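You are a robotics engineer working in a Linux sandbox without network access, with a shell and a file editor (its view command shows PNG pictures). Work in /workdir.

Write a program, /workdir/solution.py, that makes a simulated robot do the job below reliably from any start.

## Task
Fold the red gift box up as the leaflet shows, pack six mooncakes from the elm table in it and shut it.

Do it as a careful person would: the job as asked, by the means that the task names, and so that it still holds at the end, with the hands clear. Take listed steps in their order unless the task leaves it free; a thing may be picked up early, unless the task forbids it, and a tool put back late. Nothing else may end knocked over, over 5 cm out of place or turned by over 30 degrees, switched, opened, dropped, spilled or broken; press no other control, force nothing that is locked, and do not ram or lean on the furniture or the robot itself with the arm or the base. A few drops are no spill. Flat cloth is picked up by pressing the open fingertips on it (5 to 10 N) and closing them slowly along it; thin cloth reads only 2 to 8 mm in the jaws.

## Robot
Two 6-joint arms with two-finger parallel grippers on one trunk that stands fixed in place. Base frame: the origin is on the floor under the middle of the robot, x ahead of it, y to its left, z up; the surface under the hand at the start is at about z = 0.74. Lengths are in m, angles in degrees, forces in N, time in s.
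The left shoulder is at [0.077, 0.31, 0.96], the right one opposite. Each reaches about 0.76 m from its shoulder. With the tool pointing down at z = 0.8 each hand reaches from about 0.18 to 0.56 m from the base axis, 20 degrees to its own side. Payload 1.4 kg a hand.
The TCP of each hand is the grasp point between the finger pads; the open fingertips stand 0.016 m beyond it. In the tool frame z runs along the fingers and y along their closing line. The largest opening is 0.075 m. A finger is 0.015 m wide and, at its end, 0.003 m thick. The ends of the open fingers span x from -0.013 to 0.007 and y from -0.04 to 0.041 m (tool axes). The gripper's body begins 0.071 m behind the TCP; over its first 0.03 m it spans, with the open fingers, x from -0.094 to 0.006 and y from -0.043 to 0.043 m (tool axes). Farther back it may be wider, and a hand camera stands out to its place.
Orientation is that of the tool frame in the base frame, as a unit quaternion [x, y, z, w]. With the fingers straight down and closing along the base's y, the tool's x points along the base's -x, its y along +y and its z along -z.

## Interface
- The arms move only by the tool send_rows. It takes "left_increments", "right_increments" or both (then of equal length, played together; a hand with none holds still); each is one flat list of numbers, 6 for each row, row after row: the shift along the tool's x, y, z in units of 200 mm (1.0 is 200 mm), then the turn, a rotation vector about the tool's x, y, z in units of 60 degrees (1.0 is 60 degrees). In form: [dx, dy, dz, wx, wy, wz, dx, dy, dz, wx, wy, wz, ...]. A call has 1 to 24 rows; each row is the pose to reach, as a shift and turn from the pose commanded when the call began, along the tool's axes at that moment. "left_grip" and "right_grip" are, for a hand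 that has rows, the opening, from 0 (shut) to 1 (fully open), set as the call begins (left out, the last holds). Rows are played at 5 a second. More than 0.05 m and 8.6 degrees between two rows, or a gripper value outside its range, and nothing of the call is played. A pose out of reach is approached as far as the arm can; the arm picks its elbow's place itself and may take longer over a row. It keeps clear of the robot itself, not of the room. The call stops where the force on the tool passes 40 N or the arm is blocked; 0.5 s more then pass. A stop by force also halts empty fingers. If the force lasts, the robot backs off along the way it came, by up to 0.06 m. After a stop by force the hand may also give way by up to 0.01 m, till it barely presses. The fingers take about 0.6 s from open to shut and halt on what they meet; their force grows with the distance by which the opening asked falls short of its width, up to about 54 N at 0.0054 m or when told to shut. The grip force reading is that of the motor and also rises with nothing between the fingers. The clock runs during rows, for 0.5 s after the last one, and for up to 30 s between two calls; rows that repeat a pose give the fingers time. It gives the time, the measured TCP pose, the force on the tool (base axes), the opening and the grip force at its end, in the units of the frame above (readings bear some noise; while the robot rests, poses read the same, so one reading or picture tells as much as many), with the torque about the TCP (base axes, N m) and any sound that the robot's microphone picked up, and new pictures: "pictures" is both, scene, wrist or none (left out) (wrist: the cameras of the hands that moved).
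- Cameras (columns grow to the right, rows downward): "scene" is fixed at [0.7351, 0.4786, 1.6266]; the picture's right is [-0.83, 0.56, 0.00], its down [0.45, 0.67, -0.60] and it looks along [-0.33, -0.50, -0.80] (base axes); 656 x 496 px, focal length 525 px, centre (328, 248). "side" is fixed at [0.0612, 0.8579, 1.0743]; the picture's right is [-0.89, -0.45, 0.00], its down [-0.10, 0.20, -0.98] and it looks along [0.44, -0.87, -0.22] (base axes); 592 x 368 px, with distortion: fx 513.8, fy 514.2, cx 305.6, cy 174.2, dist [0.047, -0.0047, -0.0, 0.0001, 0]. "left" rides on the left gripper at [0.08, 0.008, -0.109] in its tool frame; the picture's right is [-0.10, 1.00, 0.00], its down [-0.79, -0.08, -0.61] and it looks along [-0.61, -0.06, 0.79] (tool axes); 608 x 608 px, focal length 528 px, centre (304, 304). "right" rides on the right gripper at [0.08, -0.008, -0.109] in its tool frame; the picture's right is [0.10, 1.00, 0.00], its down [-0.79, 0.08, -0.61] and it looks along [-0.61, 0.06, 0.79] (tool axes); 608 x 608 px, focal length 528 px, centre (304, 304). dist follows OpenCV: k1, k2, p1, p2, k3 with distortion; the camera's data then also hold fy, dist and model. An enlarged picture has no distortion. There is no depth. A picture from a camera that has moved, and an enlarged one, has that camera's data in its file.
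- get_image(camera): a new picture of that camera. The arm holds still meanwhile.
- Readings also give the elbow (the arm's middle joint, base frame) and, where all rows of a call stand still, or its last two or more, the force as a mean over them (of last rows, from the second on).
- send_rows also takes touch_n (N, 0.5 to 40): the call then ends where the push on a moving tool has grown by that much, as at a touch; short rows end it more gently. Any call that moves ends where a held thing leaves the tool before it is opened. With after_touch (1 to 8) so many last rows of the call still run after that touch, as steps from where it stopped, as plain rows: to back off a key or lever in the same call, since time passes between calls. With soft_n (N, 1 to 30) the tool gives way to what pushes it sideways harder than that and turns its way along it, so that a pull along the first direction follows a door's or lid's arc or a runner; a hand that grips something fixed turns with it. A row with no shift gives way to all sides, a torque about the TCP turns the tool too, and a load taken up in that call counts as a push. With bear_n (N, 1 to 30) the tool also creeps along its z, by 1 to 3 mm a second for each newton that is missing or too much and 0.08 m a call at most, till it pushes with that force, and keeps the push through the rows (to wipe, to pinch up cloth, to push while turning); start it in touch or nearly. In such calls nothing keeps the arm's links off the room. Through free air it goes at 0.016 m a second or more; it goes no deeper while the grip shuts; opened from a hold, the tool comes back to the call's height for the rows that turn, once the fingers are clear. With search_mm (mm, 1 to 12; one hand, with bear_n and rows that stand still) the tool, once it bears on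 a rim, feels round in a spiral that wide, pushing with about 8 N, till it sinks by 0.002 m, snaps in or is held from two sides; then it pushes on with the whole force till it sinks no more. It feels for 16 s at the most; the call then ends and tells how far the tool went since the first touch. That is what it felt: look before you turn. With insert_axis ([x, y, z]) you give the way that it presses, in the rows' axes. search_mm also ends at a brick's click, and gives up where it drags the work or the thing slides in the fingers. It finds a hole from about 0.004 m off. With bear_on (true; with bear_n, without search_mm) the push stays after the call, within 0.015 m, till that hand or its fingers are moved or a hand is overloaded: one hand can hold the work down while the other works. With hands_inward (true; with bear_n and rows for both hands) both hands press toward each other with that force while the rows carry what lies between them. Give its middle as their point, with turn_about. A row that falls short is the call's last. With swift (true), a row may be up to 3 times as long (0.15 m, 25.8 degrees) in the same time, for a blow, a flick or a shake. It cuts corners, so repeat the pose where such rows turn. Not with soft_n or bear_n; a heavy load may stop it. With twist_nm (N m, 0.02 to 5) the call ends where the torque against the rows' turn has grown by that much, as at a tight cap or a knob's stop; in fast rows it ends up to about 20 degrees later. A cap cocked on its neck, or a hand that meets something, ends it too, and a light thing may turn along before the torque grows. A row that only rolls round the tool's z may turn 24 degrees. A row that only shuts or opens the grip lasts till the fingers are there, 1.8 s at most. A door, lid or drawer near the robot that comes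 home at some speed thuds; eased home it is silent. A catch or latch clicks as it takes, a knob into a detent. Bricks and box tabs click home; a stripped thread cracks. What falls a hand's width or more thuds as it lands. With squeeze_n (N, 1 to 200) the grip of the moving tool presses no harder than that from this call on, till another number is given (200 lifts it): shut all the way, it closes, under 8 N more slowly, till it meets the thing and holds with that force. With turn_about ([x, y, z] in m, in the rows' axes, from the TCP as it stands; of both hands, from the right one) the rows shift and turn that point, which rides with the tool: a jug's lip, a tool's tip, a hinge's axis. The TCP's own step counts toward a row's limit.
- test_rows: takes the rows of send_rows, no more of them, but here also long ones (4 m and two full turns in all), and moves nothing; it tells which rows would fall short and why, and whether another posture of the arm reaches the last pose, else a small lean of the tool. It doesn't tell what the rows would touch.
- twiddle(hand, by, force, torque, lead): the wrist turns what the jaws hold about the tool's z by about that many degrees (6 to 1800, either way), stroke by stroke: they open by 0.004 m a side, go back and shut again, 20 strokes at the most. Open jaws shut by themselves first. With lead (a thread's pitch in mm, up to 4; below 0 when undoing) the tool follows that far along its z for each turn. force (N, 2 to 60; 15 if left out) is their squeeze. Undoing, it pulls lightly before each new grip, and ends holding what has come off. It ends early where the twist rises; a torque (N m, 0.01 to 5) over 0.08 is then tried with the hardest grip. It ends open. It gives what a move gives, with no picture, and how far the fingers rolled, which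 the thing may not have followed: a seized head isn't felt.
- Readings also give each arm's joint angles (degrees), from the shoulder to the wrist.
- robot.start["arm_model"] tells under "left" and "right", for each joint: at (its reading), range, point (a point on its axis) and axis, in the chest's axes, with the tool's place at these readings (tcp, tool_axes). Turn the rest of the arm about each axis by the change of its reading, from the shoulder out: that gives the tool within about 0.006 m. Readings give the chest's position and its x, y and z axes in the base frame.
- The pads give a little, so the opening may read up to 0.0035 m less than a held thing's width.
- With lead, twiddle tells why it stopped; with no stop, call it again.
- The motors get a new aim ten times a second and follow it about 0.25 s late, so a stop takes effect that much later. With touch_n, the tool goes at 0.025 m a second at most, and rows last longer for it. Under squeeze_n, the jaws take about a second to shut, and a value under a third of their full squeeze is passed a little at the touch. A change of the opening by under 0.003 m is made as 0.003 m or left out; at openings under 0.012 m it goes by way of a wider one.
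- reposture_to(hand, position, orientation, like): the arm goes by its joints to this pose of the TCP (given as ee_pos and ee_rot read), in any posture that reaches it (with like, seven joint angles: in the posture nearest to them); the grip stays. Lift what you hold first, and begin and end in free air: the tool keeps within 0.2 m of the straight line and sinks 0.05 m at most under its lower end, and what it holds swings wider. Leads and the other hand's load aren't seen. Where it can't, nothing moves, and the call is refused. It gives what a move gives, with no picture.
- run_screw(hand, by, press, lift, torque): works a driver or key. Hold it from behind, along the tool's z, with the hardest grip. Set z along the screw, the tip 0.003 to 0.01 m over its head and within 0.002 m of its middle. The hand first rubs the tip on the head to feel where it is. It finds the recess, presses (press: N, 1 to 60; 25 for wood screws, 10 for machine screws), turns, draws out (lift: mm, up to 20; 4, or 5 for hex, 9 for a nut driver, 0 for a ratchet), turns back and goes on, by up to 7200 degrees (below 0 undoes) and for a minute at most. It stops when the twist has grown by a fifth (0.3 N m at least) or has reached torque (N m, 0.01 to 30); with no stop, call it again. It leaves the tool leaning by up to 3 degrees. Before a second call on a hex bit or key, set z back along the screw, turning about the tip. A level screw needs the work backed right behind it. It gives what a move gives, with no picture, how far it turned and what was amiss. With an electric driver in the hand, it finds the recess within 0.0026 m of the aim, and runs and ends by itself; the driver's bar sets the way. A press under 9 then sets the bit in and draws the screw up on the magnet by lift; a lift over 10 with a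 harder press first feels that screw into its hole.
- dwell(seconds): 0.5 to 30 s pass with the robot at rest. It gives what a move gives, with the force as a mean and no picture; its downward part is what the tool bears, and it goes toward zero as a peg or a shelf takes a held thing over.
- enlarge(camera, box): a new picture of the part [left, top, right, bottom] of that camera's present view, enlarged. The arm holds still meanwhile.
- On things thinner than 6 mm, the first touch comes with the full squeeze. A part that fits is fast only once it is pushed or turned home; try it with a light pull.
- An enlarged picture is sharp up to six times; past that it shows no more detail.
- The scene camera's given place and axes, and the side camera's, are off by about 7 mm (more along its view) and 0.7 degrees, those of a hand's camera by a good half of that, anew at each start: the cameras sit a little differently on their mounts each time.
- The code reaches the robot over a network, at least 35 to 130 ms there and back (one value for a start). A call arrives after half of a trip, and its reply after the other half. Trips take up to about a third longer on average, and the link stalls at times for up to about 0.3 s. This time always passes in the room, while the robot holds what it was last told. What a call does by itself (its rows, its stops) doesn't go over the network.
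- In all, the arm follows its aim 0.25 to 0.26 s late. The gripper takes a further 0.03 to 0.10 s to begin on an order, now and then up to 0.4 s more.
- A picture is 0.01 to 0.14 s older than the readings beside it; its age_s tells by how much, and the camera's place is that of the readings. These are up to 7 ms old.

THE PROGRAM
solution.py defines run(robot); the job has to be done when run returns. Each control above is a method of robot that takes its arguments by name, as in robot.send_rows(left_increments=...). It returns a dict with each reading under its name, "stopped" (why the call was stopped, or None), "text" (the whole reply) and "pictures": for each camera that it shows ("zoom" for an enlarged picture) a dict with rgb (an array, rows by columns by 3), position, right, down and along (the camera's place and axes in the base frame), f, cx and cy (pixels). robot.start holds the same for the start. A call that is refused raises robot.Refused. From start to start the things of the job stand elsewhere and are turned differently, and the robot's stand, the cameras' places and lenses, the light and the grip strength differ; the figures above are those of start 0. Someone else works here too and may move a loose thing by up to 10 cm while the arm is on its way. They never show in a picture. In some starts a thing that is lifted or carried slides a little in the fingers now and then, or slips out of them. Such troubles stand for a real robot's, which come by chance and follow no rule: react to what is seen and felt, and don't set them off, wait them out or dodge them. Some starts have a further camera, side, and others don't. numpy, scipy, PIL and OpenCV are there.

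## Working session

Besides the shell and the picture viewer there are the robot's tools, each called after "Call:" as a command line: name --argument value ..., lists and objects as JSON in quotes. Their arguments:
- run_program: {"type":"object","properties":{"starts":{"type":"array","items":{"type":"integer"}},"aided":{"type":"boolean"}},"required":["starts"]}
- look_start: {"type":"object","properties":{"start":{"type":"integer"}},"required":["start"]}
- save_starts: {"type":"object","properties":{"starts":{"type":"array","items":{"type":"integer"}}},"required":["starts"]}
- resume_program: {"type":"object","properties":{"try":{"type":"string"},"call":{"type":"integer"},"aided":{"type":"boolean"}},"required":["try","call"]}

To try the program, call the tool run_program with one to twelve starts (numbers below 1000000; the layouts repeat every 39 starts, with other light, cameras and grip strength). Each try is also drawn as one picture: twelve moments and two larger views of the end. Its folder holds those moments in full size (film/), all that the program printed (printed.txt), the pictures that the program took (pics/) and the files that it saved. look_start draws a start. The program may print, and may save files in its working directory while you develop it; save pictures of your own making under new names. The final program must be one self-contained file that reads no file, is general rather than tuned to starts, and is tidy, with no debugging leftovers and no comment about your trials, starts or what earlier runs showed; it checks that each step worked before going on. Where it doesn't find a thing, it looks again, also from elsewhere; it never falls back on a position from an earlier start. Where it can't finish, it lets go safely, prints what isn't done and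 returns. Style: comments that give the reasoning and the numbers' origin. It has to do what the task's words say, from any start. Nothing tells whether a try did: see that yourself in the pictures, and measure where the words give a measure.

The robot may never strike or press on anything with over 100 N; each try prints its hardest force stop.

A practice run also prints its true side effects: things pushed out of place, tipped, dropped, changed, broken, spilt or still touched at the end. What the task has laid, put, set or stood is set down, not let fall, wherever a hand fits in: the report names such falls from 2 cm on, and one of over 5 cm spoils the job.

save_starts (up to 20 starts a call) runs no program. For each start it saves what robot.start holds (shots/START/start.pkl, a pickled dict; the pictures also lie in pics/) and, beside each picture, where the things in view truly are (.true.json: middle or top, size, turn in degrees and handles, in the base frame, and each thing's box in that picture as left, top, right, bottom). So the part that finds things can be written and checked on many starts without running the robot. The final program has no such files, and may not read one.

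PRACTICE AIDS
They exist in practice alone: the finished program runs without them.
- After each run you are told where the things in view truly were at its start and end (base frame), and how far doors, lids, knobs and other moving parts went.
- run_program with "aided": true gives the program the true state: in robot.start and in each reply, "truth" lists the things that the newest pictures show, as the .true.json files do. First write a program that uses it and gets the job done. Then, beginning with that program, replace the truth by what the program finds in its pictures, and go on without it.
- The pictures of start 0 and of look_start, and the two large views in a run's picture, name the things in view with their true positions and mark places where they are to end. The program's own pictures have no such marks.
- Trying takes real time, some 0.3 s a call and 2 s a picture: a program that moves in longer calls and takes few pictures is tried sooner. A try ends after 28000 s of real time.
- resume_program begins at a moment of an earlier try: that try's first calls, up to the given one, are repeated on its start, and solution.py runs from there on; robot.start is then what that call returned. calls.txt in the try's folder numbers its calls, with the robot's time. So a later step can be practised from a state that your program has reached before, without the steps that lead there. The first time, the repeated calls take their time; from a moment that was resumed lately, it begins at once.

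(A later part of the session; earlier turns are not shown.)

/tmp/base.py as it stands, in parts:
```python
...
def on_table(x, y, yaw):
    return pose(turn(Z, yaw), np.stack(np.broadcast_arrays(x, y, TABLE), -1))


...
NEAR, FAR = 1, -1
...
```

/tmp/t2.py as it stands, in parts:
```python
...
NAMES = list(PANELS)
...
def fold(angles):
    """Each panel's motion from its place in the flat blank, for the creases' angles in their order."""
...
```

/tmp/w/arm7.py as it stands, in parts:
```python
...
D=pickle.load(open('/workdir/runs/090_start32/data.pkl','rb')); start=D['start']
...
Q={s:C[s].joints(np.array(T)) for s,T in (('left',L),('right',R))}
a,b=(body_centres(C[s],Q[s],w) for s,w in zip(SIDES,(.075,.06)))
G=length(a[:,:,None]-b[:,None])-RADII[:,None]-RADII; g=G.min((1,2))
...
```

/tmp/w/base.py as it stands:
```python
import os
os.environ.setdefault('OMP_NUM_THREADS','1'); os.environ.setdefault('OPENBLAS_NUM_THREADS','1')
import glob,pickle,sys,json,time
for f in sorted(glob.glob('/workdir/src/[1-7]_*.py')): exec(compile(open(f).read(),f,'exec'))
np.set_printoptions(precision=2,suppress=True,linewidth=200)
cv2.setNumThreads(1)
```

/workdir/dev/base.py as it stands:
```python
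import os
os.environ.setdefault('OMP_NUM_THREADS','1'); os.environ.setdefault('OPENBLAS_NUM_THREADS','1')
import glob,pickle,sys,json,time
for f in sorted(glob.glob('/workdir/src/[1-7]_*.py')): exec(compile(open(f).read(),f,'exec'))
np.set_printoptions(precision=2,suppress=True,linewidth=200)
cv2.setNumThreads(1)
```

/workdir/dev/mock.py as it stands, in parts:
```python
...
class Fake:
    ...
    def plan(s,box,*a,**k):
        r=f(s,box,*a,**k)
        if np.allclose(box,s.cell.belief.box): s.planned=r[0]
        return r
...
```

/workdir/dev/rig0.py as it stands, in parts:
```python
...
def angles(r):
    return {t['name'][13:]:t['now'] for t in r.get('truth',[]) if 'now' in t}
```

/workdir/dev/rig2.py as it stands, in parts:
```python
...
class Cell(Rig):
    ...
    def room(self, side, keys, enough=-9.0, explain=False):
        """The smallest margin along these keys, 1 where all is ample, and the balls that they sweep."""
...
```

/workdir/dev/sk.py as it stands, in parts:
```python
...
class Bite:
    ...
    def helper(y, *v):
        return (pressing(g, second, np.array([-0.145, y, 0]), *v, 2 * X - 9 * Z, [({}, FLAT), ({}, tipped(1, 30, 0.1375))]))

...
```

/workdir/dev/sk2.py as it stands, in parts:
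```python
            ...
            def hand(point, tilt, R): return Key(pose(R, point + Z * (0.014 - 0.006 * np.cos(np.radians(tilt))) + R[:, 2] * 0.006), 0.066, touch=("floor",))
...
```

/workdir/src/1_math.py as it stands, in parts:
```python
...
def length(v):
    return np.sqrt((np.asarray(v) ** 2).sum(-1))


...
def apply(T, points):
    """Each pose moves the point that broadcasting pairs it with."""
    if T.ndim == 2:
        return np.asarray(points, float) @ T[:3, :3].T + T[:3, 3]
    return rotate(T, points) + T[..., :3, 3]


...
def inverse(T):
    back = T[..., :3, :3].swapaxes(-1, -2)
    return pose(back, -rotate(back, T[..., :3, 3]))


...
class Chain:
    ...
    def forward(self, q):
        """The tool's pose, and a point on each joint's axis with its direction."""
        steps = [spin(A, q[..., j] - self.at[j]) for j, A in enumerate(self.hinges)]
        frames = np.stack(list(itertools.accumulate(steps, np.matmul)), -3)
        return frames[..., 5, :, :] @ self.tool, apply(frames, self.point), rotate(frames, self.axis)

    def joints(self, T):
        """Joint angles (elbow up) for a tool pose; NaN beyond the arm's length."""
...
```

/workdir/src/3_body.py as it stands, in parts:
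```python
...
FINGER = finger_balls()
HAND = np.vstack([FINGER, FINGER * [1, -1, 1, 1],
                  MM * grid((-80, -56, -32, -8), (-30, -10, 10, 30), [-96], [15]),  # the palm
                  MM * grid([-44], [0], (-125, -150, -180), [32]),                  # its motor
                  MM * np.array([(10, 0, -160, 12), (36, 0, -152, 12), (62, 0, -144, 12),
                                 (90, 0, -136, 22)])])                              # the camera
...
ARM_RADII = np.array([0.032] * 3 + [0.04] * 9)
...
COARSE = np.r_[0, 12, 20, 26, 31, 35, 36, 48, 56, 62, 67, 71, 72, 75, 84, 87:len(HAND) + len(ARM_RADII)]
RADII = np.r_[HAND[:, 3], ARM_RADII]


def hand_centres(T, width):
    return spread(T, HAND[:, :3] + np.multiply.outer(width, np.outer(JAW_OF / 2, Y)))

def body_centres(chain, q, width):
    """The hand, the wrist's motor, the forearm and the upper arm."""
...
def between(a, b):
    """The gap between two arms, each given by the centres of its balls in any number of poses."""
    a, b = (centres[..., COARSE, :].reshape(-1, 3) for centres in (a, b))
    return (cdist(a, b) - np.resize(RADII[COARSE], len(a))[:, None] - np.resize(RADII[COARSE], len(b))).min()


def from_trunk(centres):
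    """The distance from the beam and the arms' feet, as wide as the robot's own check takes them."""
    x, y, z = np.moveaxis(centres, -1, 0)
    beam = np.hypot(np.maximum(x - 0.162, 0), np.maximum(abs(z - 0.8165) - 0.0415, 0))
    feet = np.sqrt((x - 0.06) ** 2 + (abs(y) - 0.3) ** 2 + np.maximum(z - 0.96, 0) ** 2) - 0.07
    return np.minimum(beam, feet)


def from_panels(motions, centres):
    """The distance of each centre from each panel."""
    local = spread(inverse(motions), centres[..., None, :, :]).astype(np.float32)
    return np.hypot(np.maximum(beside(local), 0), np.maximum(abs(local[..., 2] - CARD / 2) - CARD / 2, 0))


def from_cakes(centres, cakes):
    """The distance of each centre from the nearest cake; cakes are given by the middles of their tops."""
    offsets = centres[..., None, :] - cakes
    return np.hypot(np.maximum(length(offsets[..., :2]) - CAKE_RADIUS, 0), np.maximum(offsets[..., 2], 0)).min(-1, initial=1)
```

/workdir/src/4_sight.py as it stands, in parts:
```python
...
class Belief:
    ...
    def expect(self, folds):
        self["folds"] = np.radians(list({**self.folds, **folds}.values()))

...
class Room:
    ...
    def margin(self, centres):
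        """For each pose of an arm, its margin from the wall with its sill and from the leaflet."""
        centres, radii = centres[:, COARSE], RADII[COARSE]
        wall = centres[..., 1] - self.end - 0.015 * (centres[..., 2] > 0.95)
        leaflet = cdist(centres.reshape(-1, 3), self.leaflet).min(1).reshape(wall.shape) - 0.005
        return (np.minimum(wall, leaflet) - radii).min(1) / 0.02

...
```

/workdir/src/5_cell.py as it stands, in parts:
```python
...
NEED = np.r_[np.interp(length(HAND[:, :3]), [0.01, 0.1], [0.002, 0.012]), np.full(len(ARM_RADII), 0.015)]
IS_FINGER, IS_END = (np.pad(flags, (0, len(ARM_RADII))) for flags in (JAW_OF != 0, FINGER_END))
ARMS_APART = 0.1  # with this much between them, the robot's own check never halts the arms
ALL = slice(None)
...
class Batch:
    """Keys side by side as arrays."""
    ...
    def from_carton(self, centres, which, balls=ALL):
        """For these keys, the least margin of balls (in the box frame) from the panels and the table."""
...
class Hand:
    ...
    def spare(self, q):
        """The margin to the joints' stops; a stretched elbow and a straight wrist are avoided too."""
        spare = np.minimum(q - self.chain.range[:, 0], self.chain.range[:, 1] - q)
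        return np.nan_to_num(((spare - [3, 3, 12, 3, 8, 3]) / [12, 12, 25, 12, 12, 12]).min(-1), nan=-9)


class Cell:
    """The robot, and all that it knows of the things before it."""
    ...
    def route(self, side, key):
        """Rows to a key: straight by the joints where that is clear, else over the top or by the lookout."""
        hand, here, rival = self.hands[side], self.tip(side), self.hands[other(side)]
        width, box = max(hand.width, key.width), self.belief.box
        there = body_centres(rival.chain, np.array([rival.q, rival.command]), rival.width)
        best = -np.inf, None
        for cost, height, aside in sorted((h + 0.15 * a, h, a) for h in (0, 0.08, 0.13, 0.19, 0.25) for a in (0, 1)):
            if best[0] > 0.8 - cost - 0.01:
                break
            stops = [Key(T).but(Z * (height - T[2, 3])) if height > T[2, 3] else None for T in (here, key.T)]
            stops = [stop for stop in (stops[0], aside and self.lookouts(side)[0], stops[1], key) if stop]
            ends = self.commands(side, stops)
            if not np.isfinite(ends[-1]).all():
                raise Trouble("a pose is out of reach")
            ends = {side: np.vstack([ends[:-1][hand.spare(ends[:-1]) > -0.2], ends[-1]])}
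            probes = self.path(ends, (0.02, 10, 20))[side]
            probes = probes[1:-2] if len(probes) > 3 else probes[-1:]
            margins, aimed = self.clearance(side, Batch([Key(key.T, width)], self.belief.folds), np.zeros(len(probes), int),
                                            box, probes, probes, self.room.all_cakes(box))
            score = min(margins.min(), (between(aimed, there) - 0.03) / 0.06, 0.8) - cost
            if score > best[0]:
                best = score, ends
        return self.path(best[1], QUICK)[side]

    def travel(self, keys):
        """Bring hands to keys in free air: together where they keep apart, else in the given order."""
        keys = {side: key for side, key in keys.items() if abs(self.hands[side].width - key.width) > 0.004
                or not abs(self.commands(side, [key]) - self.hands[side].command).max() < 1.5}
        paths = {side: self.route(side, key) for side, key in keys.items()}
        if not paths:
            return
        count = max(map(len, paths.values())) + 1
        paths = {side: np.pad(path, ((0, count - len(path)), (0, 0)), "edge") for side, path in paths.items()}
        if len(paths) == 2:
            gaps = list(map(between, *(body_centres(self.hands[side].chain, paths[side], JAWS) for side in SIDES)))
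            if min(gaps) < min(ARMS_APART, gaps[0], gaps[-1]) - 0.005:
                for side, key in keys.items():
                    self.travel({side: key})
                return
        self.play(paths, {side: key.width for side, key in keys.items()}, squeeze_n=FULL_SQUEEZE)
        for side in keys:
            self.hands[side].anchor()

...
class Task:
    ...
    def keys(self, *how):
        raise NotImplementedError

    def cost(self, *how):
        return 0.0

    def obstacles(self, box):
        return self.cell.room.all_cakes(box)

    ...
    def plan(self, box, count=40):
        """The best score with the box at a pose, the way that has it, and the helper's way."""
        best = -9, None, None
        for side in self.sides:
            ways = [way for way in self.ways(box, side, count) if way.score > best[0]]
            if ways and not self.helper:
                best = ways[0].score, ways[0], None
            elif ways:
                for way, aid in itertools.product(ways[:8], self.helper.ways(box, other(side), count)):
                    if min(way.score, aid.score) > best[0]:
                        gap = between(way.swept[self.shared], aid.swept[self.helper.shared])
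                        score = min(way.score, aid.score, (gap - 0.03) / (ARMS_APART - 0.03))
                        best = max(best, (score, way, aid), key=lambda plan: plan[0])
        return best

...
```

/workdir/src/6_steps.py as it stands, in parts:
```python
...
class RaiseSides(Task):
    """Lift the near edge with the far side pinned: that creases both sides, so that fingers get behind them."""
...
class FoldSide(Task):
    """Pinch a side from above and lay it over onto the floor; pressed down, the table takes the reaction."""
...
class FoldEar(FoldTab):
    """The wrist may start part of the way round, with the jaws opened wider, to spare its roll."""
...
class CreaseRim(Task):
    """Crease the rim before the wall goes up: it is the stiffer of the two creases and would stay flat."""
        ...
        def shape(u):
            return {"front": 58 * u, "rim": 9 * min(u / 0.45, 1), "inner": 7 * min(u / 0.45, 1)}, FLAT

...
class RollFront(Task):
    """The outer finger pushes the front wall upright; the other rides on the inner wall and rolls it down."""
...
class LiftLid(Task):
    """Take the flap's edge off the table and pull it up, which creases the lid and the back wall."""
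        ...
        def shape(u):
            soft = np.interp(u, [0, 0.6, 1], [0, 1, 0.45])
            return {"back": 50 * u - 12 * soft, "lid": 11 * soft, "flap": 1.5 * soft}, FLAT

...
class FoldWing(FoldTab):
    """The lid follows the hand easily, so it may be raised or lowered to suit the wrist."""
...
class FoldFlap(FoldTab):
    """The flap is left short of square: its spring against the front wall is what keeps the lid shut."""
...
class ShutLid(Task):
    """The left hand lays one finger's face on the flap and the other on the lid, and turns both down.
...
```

```bash
cd /workdir; cat >> /tmp/w/arm7.py <<'EOF'
print()
TR=C['right'].forward(Q['right'])[0]; TL=C['left'].forward(Q['left'])[0]
cm=[Bc for A,B,Bc,t in D['data'] if 'row 2 (row 2: the arm would meet the other' in t or 'every' in t]
for k in np.argsort(-r)[:24]:
    i,j=np.unravel_index(G[k].argmin(),G[k].shape)
    print(r[k].round(),round(g[k]*1000),'L ball',(apply(inverse(TL[k]),a[k,i])*1000).round(),'in R',(apply(inverse(TR[k]),a[k,i])*1000).round(),'R ball',(apply(inverse(TR[k]),b[k,j])*1000).round(),'in L',(apply(inverse(TL[k]),b[k,j])*1000).round(),'tcp',(length(TL[k,:3,3]-TR[k,:3,3])*1000).round(),(length(cm[k][:3,3]-TR[k,:3,3])*1000).round(),TR[k,:3,3])
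EOF
python3 /tmp/w/arm7.py | tail -24
```

```text
77.0 68 L ball [-77. -48. -54.] in R [-145.   42. -150.] R ball [ -44.   -0. -164.] in L [-174.  -81.  -12.] tcp 209.0 0.0 [ 0.35 -0.06  0.86]
70.0 53 L ball [  90.    0. -120.] in R [ -26. -105. -141.] R ball [ -44.    0. -134.] in L [ 196.   10. -111.] tcp 195.0 1.0 [ 0.32 -0.09  0.86]
70.0 53 L ball [  90.    0. -120.] in R [-108.  -85. -145.] R ball [-80. -30. -80.] in L [107.  -1. -32.] tcp 180.0 2.0 [ 0.42 -0.    0.86]
69.0 52 L ball [-77. -49. -54.] in R [-140.  -52. -124.] R ball [-80. -30. -80.] in L [-126.  -62.    4.] tcp 228.0 2.0 [ 0.42 -0.    0.86]
66.0 49 L ball [  90.   -0. -120.] in R [-123.  -67. -162.] R ball [ -44.    0. -164.] in L [166. -66. -95.] tcp 174.0 2.0 [ 0.42 -0.    0.86]
61.0 66 L ball [-77. -49. -54.] in R [-154.   21. -135.] R ball [-80.  30. -80.] in L [ -84. -102.   21.] tcp 240.0 0.0 [ 0.35 -0.06  0.86]
57.0 40 L ball [ -9. -40.   9.] in R [-71.  94. -55.] R ball [-77.  41. -54.] in L [-29. -83.  33.] tcp 165.0 2.0 [ 0.33 -0.09  0.86]
57.0 40 L ball [  90.    0. -120.] in R [-115.  -75. -131.] R ball [-80. -30. -80.] in L [149.  -2. -71.] tcp 238.0 2.0 [ 0.42 -0.    0.86]
56.0 38 L ball [ -1.  45. -31.] in R [-105.  -50.   -6.] R ball [-77. -41. -54.] in L [ 48.  17. -32.] tcp 90.0 1.0 [ 0.41 -0.01  0.86]
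56.0 56 L ball [  3. -40.   3.] in R [-152.   43.  -89.] R ball [-80.  30. -80.] in L [  34. -106.   13.] tcp 219.0 0.0 [ 0.35 -0.06  0.86]
55.0 38 L ball [  3. -40.   3.] in R [-136.   33.  -76.] R ball [-80.  30. -80.] in L [ 35. -86.   8.] tcp 191.0 0.0 [ 0.35 -0.06  0.86]
55.0 38 L ball [  90.   -0. -120.] in R [-123.  -52. -137.] R ball [-80. -30. -80.] in L [115. -23. -53.] tcp 184.0 1.0 [ 0.41 -0.01  0.86]
55.0 38 L ball [  90.   -0. -120.] in R [ -35.  -92. -130.] R ball [ -44.    0. -134.] in L [ 181.  -11. -115.] tcp 173.0 1.0 [ 0.32 -0.09  0.86]
55.0 67 L ball [-77.  48. -54.] in R [-153.    8. -151.] R ball [ -44.   -0. -164.] in L [-183.   33.  -29.] tcp 242.0 0.0 [ 0.35 -0.06  0.86]
53.0 36 L ball [  90.   -0. -120.] in R [-128.  -29. -170.] R ball [ -44.    0. -164.] in L [134. -74. -97.] tcp 163.0 2.0 [ 0.42 -0.    0.86]
52.0 35 L ball [  90.    0. -120.] in R [-120.  -46. -141.] R ball [ -44.   -0. -134.] in L [151.  38. -68.] tcp 130.0 3.0 [ 0.39 -0.09  0.86]
50.0 33 L ball [  90.   -0. -120.] in R [-125.  -48. -130.] R ball [-80. -30. -80.] in L [137. -36. -84.] tcp 242.0 2.0 [ 0.42 -0.    0.86]
47.0 63 L ball [-80.  30. -80.] in R [-146.   37. -182.] R ball [ -44.   -0. -164.] in L [-180.   23.  -36.] tcp 262.0 0.0 [ 0.35 -0.06  0.86]
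45.0 28 L ball [  90.    0. -120.] in R [-115.  -61. -125.] R ball [-80. -30. -80.] in L [135. -20. -77.] tcp 227.0 2.0 [ 0.42 -0.    0.86]
43.0 32 L ball [-77. -48. -54.] in R [-100.   50. -158.] R ball [ -44.   -0. -164.] in L [-134.  -94.  -38.] tcp 207.0 0.0 [ 0.35 -0.06  0.86]
42.0 67 L ball [-77. -49. -54.] in R [-152.   36. -138.] R ball [-80.  30. -80.] in L [-140.  -88.    1.] tcp 264.0 0.0 [ 0.35 -0.06  0.86]
42.0 25 L ball [  90.    0. -120.] in R [-118.  -27. -134.] R ball [ -44.   -0. -134.] in L [ 148.  -53. -130.] tcp 202.0 2.0 [ 0.42 -0.    0.86]
42.0 25 L ball [  90.   -0. -120.] in R [ -40.  -78. -126.] R ball [ -44.    0. -134.] in L [ 132.  -67. -118.] tcp 119.0 1.0 [ 0.32 -0.09  0.86]
38.0 27 L ball [-77. -48. -54.] in R [-114.   10. -121.] R ball [-80.  10. -80.] in L [-76. -61.  -3.] tcp 160.0 1.0 [ 0.41 -0.07  0.86]
```

```bash
cd /workdir; sed -n '1,/^G=length/p' /tmp/w/arm6.py > /tmp/w/arm8.py; cat >> /tmp/w/arm8.py <<'EOF'
n=len(HAND)
dd=length(a[:,COARSE,None]-b[:,None,COARSE])
for mot,j4,mid,fore in ((.032,.04,.032,.04),(.05,.06,.055,.04),(.06,.065,.06,.045),(.065,.07,.06,.05)):
    R_=RADII.copy(); R_[n-5]=mot; R_[n+3]=j4; R_[n+2]=mid; R_[n+4:n+6]=fore; R_=R_[COARSE]
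    v=(dd-R_[:,None]-R_).min((1,2))*1000
    print(mot,j4,np.percentile(v[isb],[10,50,75,90,95,98,100]).round(),[(v[isb]>t).mean().round(3) for t in (10,20,30,40)])
EOF
python3 /tmp/w/arm8.py | tail -4
```

```text
0.032 0.04 [-20.  -3.  13.  35.  48.  61.  74.] [np.float64(0.292), np.float64(0.193), np.float64(0.133), np.float64(0.074)]
0.05 0.06 [-25.  -8.   7.  22.  31.  42.  56.] [np.float64(0.223), np.float64(0.113), np.float64(0.055), np.float64(0.023)]
0.06 0.065 [-30. -11.   3.  14.  21.  35.  49.] [np.float64(0.14), np.float64(0.057), np.float64(0.025), np.float64(0.009)]
0.065 0.07 [-34. -13.  -1.   9.  16.  26.  44.] [np.float64(0.087), np.float64(0.039), np.float64(0.016), np.float64(0.005)]
```

```bash
cd /workdir
python3 - <<'EOF'
import re
def sub(f,a,b,n=1):
    s=open(f).read(); assert s.count(a)>=1,(f,a); open(f,'w').write(s.replace(a,b))
sub('src/3_body.py','RADII = np.r_[HAND[:, 3], ARM_RADII]\n','''RADII = np.r_[HAND[:, 3], ARM_RADII]
# The robot's own check, which halts arms that near each other, takes the wrists for stouter than they are.
GIRTH = RADII.copy()
GIRTH[len(HAND) + np.array([-5, 2, 3, 4, 5])] = 0.06, 0.06, 0.065, 0.045, 0.045
''')
sub('src/3_body.py','np.resize(RADII[COARSE], len(a))[:, None] - np.resize(RADII[COARSE], len(b))','np.resize(GIRTH[COARSE], len(a))[:, None] - np.resize(GIRTH[COARSE], len(b))')
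sub('src/5_cell.py',"ARMS_APART = 0.1  # with this much between them, the robot's own check never halts the arms","ARMS_APART = 0.04")
sub('src/5_cell.py',"(between(aimed, there) - 0.03) / 0.06","between(aimed, there) / ARMS_APART")
sub('src/5_cell.py',"(gap - 0.03) / (ARMS_APART - 0.03))","gap / ARMS_APART)")
sub('src/5_cell.py',"min(ARMS_APART, gaps[0], gaps[-1])","min(2 * ARMS_APART, gaps[0], gaps[-1])")
EOF
cat > dev/study2.py <<'EOF'
import sys; args=sys.argv[1:]; sys.argv=sys.argv[:1]
__name__='x'
exec(open('/workdir/dev/mock.py').read())
c=Cell(Fake(32)); c.room.end=-.434; c.room.edge=.2
N,F=NEAR,FAR
S={('side',N):85,('side',F):85}; E={(e,s):a for e,a in (('back ear',85),('front ear',78)) for s in (N,F)}; FR=dict(front=90,rim=80,inner=98); L=dict(back=31,lid=22); W={('wing',N):85,('wing',F):85}
T=[('raise',{},lambda:RaiseSides(c)),('sN',{('side',N):50,('side',F):25},lambda:FoldSide(c,('side',N))),('sF',{('side',N):85,('side',F):25},lambda:FoldSide(c,('side',F))),
 ('beN',S,lambda:FoldEar(c,('back ear',N))),('beF',S,lambda:FoldEar(c,('back ear',F))),('feN',S,lambda:FoldEar(c,('front ear',N))),('feF',S,lambda:FoldEar(c,('front ear',F))),
 ('rim',{**S,**E},lambda:CreaseRim(c)),('roll',{**S,**E,**dict(front=23,rim=60,inner=3)},lambda:RollFront(c)),('lift',{**S,**E,**FR},lambda:LiftLid(c)),
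 ('wF',{**S,**E,**FR,**L},lambda:FoldWing(c,('wing',F))),('wN',{**S,**E,**FR,**L},lambda:FoldWing(c,('wing',N))),('flap',{**S,**E,**FR,**L,**W},lambda:FoldFlap(c)),
 ('shut',{**S,**E,**FR,**W,'back':31,'lid':5,'flap':70},lambda:ShutLid(c))]
yaws=range(140,213,8)
for name,f,mk in T:
    if args and name not in args: continue
    c.belief['folds']=0; c.belief.expect(f); t=mk(); t0=time.process_time()
    print(name,'   yaw',list(yaws))
    for y in (0,.06,.12):
        print('  y=%.2f '%y+' | '.join('x%.2f '%x+' '.join('%2d'%max(-1,round(10*t.plan(on_table(x,y,w),12)[0])) for w in yaws) for x in (.37,.42,.47)))
    print('   cpu/plan %.3f'%((time.process_time()-t0)/90))
EOF
timeout 550 python3 dev/study2.py
```

```text
raise    yaw [140, 148, 156, 164, 172, 180, 188, 196, 204, 212]
  y=0.00 x0.37  5  5  3  6  9  4  9  6  3  5 | x0.42  2  6  7  7  7  7  8  7  7  6 | x0.47  6  6  4  6  8 -1  8  6  4  6
  y=0.06 x0.37 -1  2  1  2  9  2  7  6  6  7 | x0.42  5  6  6  4  8  8  8  8  7  4 | x0.47  6  4  3  8  6  8  8  7  7  7
  y=0.12 x0.37 -1 -1 -1 -1  2  0  3  6  8  3 | x0.42  2  3  4  3  1  7  8  8  7  7 | x0.47  5  7  5  7 -1  8  7  7  7  7
   cpu/plan 0.250
sN    yaw [140, 148, 156, 164, 172, 180, 188, 196, 204, 212]
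  y=0.00 x0.37  9  9  9  9  5  5  6  9  9  9 | x0.42 10 10 10  9  7  1  7  9 10 10 | x0.47 10  9  9  8 -1 -1 -1  7  9  9
  y=0.06 x0.37  9  9  9  9  7  6  6  8  9  9 | x0.42 10 10  9  9  9  1  7  9  9 10 | x0.47  9  9  9  8  0 -1 -1  7  9  9
  y=0.12 x0.37  2  3  6  9  7  5  6  8  9  9 | x0.42  9  9  9  9  8 -1  5  8  8 10 | x0.47  9  9  8  5 -1 -1 -1  6  9  9
   cpu/plan 0.077
sF    yaw [140, 148, 156, 164, 172, 180, 188, 196, 204, 212]
  y=0.00 x0.37 10 10 10  9 10 10 10 10 10 10 | x0.42 10  7  7  5  7  9  9 10 10 10 | x0.47  7  7  5  5  4 -1  8  9  9  9
  y=0.06 x0.37 10 10 10 10 10 10 10 10 10 10 | x0.42  9  7  7  5  9  9 10 10 10 10 | x0.47  8  7  5  5 -1  0  8  9  9 10
  y=0.12 x0.37 10  9  8  9 10 10 10 10 10 10 | x0.42 10  8  7  9 10 10 10 10 10 10 | x0.47  8  7  5 -1 -1  3  9  9 10 10
   cpu/plan 0.079
beN    yaw [140, 148, 156, 164, 172, 180, 188, 196, 204, 212]
  y=0.00 x0.37 -1 -1 -1  2  6  9  9 10 10 10 | x0.42 -1 -1 -1  2  9  9  9 10 10 10 | x0.47 -1 -1 -1  5  9  9 10 10 10 10
  y=0.06 x0.37 -1 -1 -1 -1  3  9  9  9 10 10 | x0.42 -1 -1 -1 -1  4  9  9 10 10 10 | x0.47 -1 -1 -1 -1  9  9  9 10 10 10
  y=0.12 x0.37 -1 -1 -1 -1 -1  4  9  9 10 10 | x0.42 -1 -1 -1 -1 -1  9  9  9 10 10 | x0.47 -1  0  0 -1  3  8  9  9 10  7
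   cpu/plan 0.137
beF    yaw [140, 148, 156, 164, 172, 180, 188, 196, 204, 212]
  y=0.00 x0.37 -1  2  9 10 10  8  6  3  1  1 | x0.42 -1  4 10  8  8  4  4  0  0 -1 | x0.47 -1  2 -1 -1 -1 -1 -1 -1 -1 -1
  y=0.06 x0.37 -1 -1  3  9  8  7 -1 -1 -1 -1 | x0.42 -1 -1  2 -1 -1 -1 -1 -1 -1 -1 | x0.47 -1 -1 -1 -1 -1 -1 -1 -1 -1 -1
  y=0.12 x0.37 -1 -1 -1 -1 -1 -1  2  2  2 -1 | x0.42 -1 -1 -1 -1 -1 -1 -1 -1 -1 -1 | x0.47 -1 -1 -1 -1 -1 -1 -1 -1 -1 -1
   cpu/plan 0.060
feN    yaw [140, 148, 156, 164, 172, 180, 188, 196, 204, 212]
  y=0.00 x0.37 10 10 10 10  9  9  8  5 -1 -1 | x0.42 10 10 10 10  9  9  9  7 -1 -1 | x0.47 10 10 10 10 10  9  9  8  0 -1
  y=0.06 x0.37 10 10 10  9  8  8  6  4  1 -1 | x0.42 10 10 10 10 10  9  9  9  5 -1 | x0.47 11 10 10 10 10 10  9  9  8 -1
  y=0.12 x0.37 10 10 10  9  8  8  8  5  2  0 | x0.42 10 10 10 10 10  9  8  7  7  4 | x0.47 10 10 10 10 10 10 10  9  9  7
   cpu/plan 0.089
feF    yaw [140, 148, 156, 164, 172, 180, 188, 196, 204, 212]
  y=0.00 x0.37  3  8  9  9 10 10 10 10 10 10 | x0.42 -1 -1  8  8  9 10 10 10 10 10 | x0.47 -1 -1 -1 -1 -1 -1 -1 -1  5 10
  y=0.06 x0.37  7  8  9 10 10 10 10 10 10 10 | x0.42 -1  7  8  9  9 10 10 10 10 10 | x0.47 -1 -1 -1  8  8  9 10 10 10  9
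  y=0.12 x0.37  7  8  9 10 10 10 10 10 10 10 | x0.42 -1  8  8  8  9 10 10 10 10 10 | x0.47 -1 -1 -1  8  8  9  9 10  9  9
   cpu/plan 0.061
rim    yaw [140, 148, 156, 164, 172, 180, 188, 196, 204, 212]
  y=0.00 x0.37  4  8  3  4  4  5  4  0 -1 -1 | x0.42  7  8  8  8  7  5  5 -1 -1 -1 | x0.47 -1 -1  6  7  5  4  1 -1 -1 -1
  y=0.06 x0.37  9  8  7  7  6  5  5  4  2  0 | x0.42  9  8  8  8  6  5  3  1 -1 -1 | x0.47 -1 -1  9  9  8  9  9  8 -1 -1
  y=0.12 x0.37  7  7  7  7  5  5  5  2  0 -1 | x0.42  9  9  8  9  9  9  9  9  8  6 | x0.47 -1  6  9  9  9  9  8  8  8  2
   cpu/plan 0.095
roll    yaw [140, 148, 156, 164, 172, 180, 188, 196, 204, 212]
  y=0.00 x0.37  7  8  9 10 10 10 10  9 -1 -1 | x0.42  6  9  9  9 10 10 10 10  8  4 | x0.47  2  9  9  9 10 10  8  8  8  7
  y=0.06 x0.37  7  7  9  9 10 10 10 10 -1 -1 | x0.42  6  8  9  9 10 10 10  8  8  5 | x0.47 -1  8  9  8  8  9  8  9  9  8
  y=0.12 x0.37  7  7  9  9 10 10 10  9 -1 -1 | x0.42  1  9  8  8  8  9  9  9  9  8 | x0.47 -1  8  9  9  9  9  9  9  9  8
   cpu/plan 0.048
lift    yaw [140, 148, 156, 164, 172, 180, 188, 196, 204, 212]
  y=0.00 x0.37 -1 -1 -1  3  3  3  5  5  5  3 | x0.42 -1  3  3  3  4  5  5  5  5  5 | x0.47 -1  1  4  9  9  9  9  9 -1 -1
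  y=0.06 x0.37 -1 -1 -1  3  3  4  5  5  5  5 | x0.42 -1  4  4  3  5  5  5  5  5  2 | x0.47  4  4  4  4  4  5  5  5 -1 -1
  y=0.12 x0.37 -1 -1 -1  4  4  4  5  5  5  5 | x0.42 -1  4  4  4  5  5  5  5  5 -1 | x0.47  5  5  5  5  5  5  5  5 -1 -1
   cpu/plan 0.101
wF    yaw [140, 148, 156, 164, 172, 180, 188, 196, 204, 212]
  y=0.00 x0.37  4  4  4  1 -1 -1 -1 -1 -1 -1 | x0.42  4  4  1 -1 -1 -1 -1 -1 -1 -1 | x0.47  4  2 -1 -1 -1 -1 -1 -1 -1 -1
  y=0.06 x0.37  5  5  5  2 -1 -1 -1 -1 -1 -1 | x0.42  5  5  4 -1 -1 -1 -1 -1 -1 -1 | x0.47  5  5 -1 -1 -1 -1 -1 -1 -1 -1
  y=0.12 x0.37  5  5  5  4 -1 -1 -1 -1 -1 -1 | x0.42  5  5  5 -1 -1 -1 -1 -1 -1 -1 | x0.47  5  5 -1 -1 -1 -1 -1 -1 -1 -1
   cpu/plan 0.045
wN    yaw [140, 148, 156, 164, 172, 180, 188, 196, 204, 212]
  y=0.00 x0.37 -1 -1 -1 -1  0 -1 -1 -1 -1 -1 | x0.42 -1  1  5  5  3  3  0 -1 -1 -1 | x0.47  4  5  5  3  3  2 -1 -1 -1 -1
  y=0.06 x0.37 -1 -1 -1  1  3  2  3  3 -1 -1 | x0.42  3  1  5  5  3  3  3 -1 -1 -1 | x0.47  4  4  4  4  4  3 -1 -1 -1 -1
  y=0.12 x0.37 -1 -1 -1 -1  3  3  3  2 -1 -1 | x0.42  3  3  3  3  4  4  2 -1 -1 -1 | x0.47  4  4  4  5  4  3 -1 -1 -1 -1
   cpu/plan 0.071
flap    yaw [140, 148, 156, 164, 172, 180, 188, 196, 204, 212]
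  y=0.00 x0.37 -1 -1  4  7  9  9  9 10 10  9 | x0.42 -1  3  7  9  9  9  9 10 10  9 | x0.47  1  3  6  9  9  9  9 10 10  9
  y=0.06 x0.37 -1 -1  2  6  9  9  9 10 10 10 | x0.42 -1  0  3  5  9  9  9 10 10 10 | x0.47 -1  1  6  9  9  9  9 10 10 10
  y=0.12 x0.37 -1 -1 -1  3  6  9  9  9 10 10 | x0.42 -1 -1  1  6  9  9  9  9 10 10 | x0.47 -1 -1  2  7  9  9  9  9 10 10
   cpu/plan 0.085
shut    yaw [140, 148, 156, 164, 172, 180, 188, 196, 204, 212]
  y=0.00 x0.37 -1 -1 -1 -1 -1 -1 -1 -1 -1 -1 | x0.42 -1 -1 -1 -1 -1 -1 -1 -1 -1 -1 | x0.47  1 -1 -1 -1 -1 -1 -1 -1 -1 -1
  y=0.06 x0.37 -1 -1  0  0  0  0  0  0  1  2 | x0.42  0  0  0 -1  0 -1  0  0  0  1 | x0.47  1  1  0  0 -1 -1 -1 -1 -1 -1
  y=0.12 x0.37 -1  0  0 -1  0  0  0  0  0  3 | x0.42 -1  0  0  0  0  0  0  0  0  1 | x0.47  0  0  0 -1  0  0  0  0  0 -1
   cpu/plan 0.062
```

```bash
cd /workdir; cat > dev/explain.py <<'EOF'
def lab(i): return 'fing%d'%(i%len(FINGER)) if i<2*len(FINGER) else 'palm' if i<2*len(FINGER)+16 else 'motor' if i<len(HAND)-4 else 'cam' if i<len(HAND) else 'arm%d'%(i-len(HAND))
def explain(task,way,box,lim=.8):
    c=task.cell; side=way.side; hand=c.hands[side]; batch=Batch(task.keys(*way.how),task.folds); q,cmd=c.joints(side,batch,box); n=len(q); which=np.arange(n)
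    centres=c.centres(side,q,batch.width); aimed=body_centres(hand.chain,cmd,batch.width)
    out=[]
    def rep(name,m,info=lambda k:''):
        k=int(np.argmin(m))
        if m[k]<lim: out.append('%s %.2f@%d%s'%(name,m[k],k,info(k)))
    rep('q',hand.spare(q),lambda k:str(q[k].round())); rep('cmd',hand.spare(cmd),lambda k:str(cmd[k].round())); rep('lag',(20.5-abs(cmd-q).max(1))/4)
    loc=apply(inverse(box),centres)
    def cinfo(k):
        touch=batch.touch[k,:,None]; gaps=from_panels(batch.floor[k]@fold(batch.angles[k]),loc[k])
        gaps[touch&IS_FINGER|touch.any()&IS_END]=1
        g=np.vstack([gaps,np.where(IS_END,1,loc[k][:,2])]); m=(g-RADII)/NEED; i,j=np.unravel_index(m.argmin(),m.shape)
        return '(%s vs %s %.0fmm)'%(lab(j),(NAMES+['table'])[i],1000*(g[i,j]-RADII[j]))
    rep('carton',batch.from_carton(loc,which),cinfo)
    tr=(from_trunk(aimed[:,:-4])-RADII[:-4]-.006)/.02; rep('trunk',tr.min(1),lambda k:lab(tr[k].argmin()))
    rep('camarm',(length(aimed[:,len(HAND)-1,None]-aimed[:,-3:]).min(1)-.08)/.03)
    ck=(from_cakes(centres,task.obstacles(box))-RADII)/(NEED+.002); rep('cakes',ck.min(1),lambda k:lab(ck[k].argmin()))
    rep('room',c.room.margin(centres))
    return '%s %s %.2f cost %.2f: '%(side,way.how,way.score,task.cost(*way.how))+'; '.join(out)
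def explain_plan(task,box,count=40):
    s,w,a=task.plan(box,count); L=['%s score %.2f'%(task.name,s)]
    if w: L.append('   '+explain(task,w,box))
    if a:
        L.append('   '+explain(task.helper,a,box))
        A,B=w.swept[task.shared][:,:,COARSE],a.swept[task.helper.shared][:,:,COARSE]
        d=cdist(A.reshape(-1,3),B.reshape(-1,3)).reshape(*A.shape[:3],*B.shape[:3])-GIRTH[COARSE][:,None,None,None]-GIRTH[COARSE]
        i=np.unravel_index(d.argmin(),d.shape); L.append('   apart %.0f mm: key %d/%d %s - key %d/%d %s'%(d.min()*1000,i[0],i[1],lab(COARSE[i[2]]),i[3],i[4],lab(COARSE[i[5]])))
    return '\n'.join(L)
EOF
cat > /tmp/w/ex.py <<'EOF'
src=open('/workdir/dev/study2.py').read(); exec(src[:src.index('yaws=')]); exec(open('/workdir/dev/explain.py').read())
D={n:(f,mk) for n,f,mk in T}
for a in args:
    n,*p=a.split(','); f,mk=D[n]; c.belief['folds']=0; c.belief.expect(f); print(p,explain_plan(mk(),on_table(*map(float,p))))
EOF
python3 /tmp/w/ex.py lift,.42,0,172 lift,.42,.06,156 wF,.42,.06,156 wN,.42,.06,156 wF,.42,.09,150 wN,.42,.09,150 shut,.42,.06,156 shut,.42,.06,180 shut,.42,.09,164 rim,.42,0,172 raise,.42,0,172 raise,.42,.06,156 sN,.42,0,172 sF,.42,0,172 beF,.42,.06,172 beF,.42,0,172
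```

```text
['.42', '0', '172'] LiftLid score 0.88
   right (14, -0.04, -30, 1) 1.02 cost 0.00: 
   left (0.02, 30, 120, 0) 0.94 cost 0.10: 
   apart 35 mm: key 9/0 palm - key 0/0 arm2
['.42', '.06', '156'] LiftLid score 0.68
   right (14, -0.04, -30, 1) 0.68 cost 0.00: q 0.67@4[ 25.  12. 146.  -6. 106.  41.]; cmd 0.71@4[ 26.  11. 145. -10. 103.  42.]
   left (0.02, 30, 90, 0) 0.95 cost 0.10: 
   apart 29 mm: key 9/0 palm - key 0/0 arm3
['.42', '.06', '156'] ('wing', -1) score 0.36
   right (65, 1, 0, 0) 0.36 cost 0.00: q 0.36@0[-0. 55. 57. 81. 48. 10.]; cmd 0.36@0[-0. 55. 57. 81. 48. 10.]; carton 0.44@5(palm vs flap 5mm)
   left (0, -1, 0) 1.04 cost 0.00: 
   apart 94 mm: key 6/0 palm - key 1/0 arm2
['.42', '.06', '156'] ('wing', 1) score 0.54
   right (45, -1, 50, 0) 0.54 cost 0.17: q 0.70@7[ 55.  31.  79.  77.  94. -14.]; cmd 0.70@7[ 55.  31.  79.  77.  94. -14.]; carton 0.69@5(palm vs flap 8mm); trunk 0.76@1fing35
   left (0, -1, 0) 1.04 cost 0.00: 
   apart 40 mm: key 4/0 arm3 - key 0/0 arm3
['.42', '.09', '150'] ('wing', -1) score 0.45
   right (65, 1, 0, 0) 0.45 cost 0.00: carton 0.44@5(palm vs flap 5mm)
   left (0, -1, 0) 1.04 cost 0.00: 
   apart 97 mm: key 4/0 palm - key 1/0 motor
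['.42', '.09', '150'] ('wing', 1) score 0.28
   right (65, -1, 50, 0) 0.28 cost 0.17: carton 0.44@5(palm vs flap 5mm)
   left (0, -1, 0) 1.04 cost 0.00: 
   apart 106 mm: key 6/0 motor - key 1/0 arm6
['.42', '.06', '156'] ShutLid score -0.02
   left (35, -1) 0.92 cost 0.12: 
   right (20, 1) 0.22 cost 0.10: carton 0.31@2(fing35 vs ('wing', -1) 4mm)
   apart -1 mm: key 3/0 fing35 - key 0/0 fing26
['.42', '.06', '180'] ShutLid score -0.06
   left (0, -1) 0.58 cost 0.00: q 0.57@4[27. 44. 60. 78. 96. 27.]; cmd 0.57@4[27. 44. 60. 78. 96. 27.]
   right (-35, 1) 0.57 cost 0.17: q 0.73@1[  1.  27. 145. -44.  48.  40.]; cmd 0.73@1[  1.  27. 145. -44.  48.  40.]
   apart -2 mm: key 4/0 fing26 - key 0/0 fing12
['.42', '.09', '164'] ShutLid score -0.06
   left (35, -1) 0.91 cost 0.12: 
   right (20, 1) 0.22 cost 0.10: carton 0.31@2(fing35 vs ('wing', -1) 4mm)
   apart -2 mm: key 3/0 fing35 - key 0/0 fing26
['.42', '0', '172'] CreaseRim score 0.94
   left (12, 0, 30, -1) 1.03 cost 0.00: 
   right (0.04, 30, 270, 0) 0.94 cost 0.10: 
   apart 44 mm: key 9/1 palm - key 0/0 fing35
['.42', '0', '172'] RaiseSides score 0.69
   right ((38, 22), 115, 0, 30, -1) 0.81 cost 0.21: 
   left (-0.045, 35, 90, 0) 0.91 cost 0.12: 
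   apart 28 mm: key 2/1 arm3 - key 1/0 arm7
['.42', '.06', '156'] RaiseSides score 0.56
   left ((30, 30), 115, 0.03, -30, 1) 0.56 cost 0.21: q 0.76@15[ 22.  17. 144.  -1.  59. -92.]; cmd 0.76@15[ 22.  17. 144.  -1.  59. -92.]
   right (0.045, 20, 270, 0) 0.97 cost 0.07: 
   apart 49 mm: key 2/0 arm1 - key 1/0 arm3
['.42', '0', '172'] ('side', 1) score 0.71
   right (147, 0, 35, -1) 0.71 cost 0.09: q 0.78@4[ 28.  75.  54.  76.  30. -49.]
['.42', '0', '172'] ('side', -1) score 0.66
   left (147, -0.045, 35, -1) 0.66 cost 0.13: q 0.78@0[ 22.  69.  34.  67.  56. -72.]; cmd 0.78@0[ 22.  69.  34.  67.  56. -72.]
['.42', '.06', '172'] ('back ear', -1) score -9.00
['.42', '0', '172'] ('back ear', -1) score 0.90
   right (12, 1, 0) 0.92 cost 0.03: 
   left (-0.135, 30, 120, 0) 0.94 cost 0.10: 
   apart 36 mm: key 5/0 cam - key 1/1 palm
```

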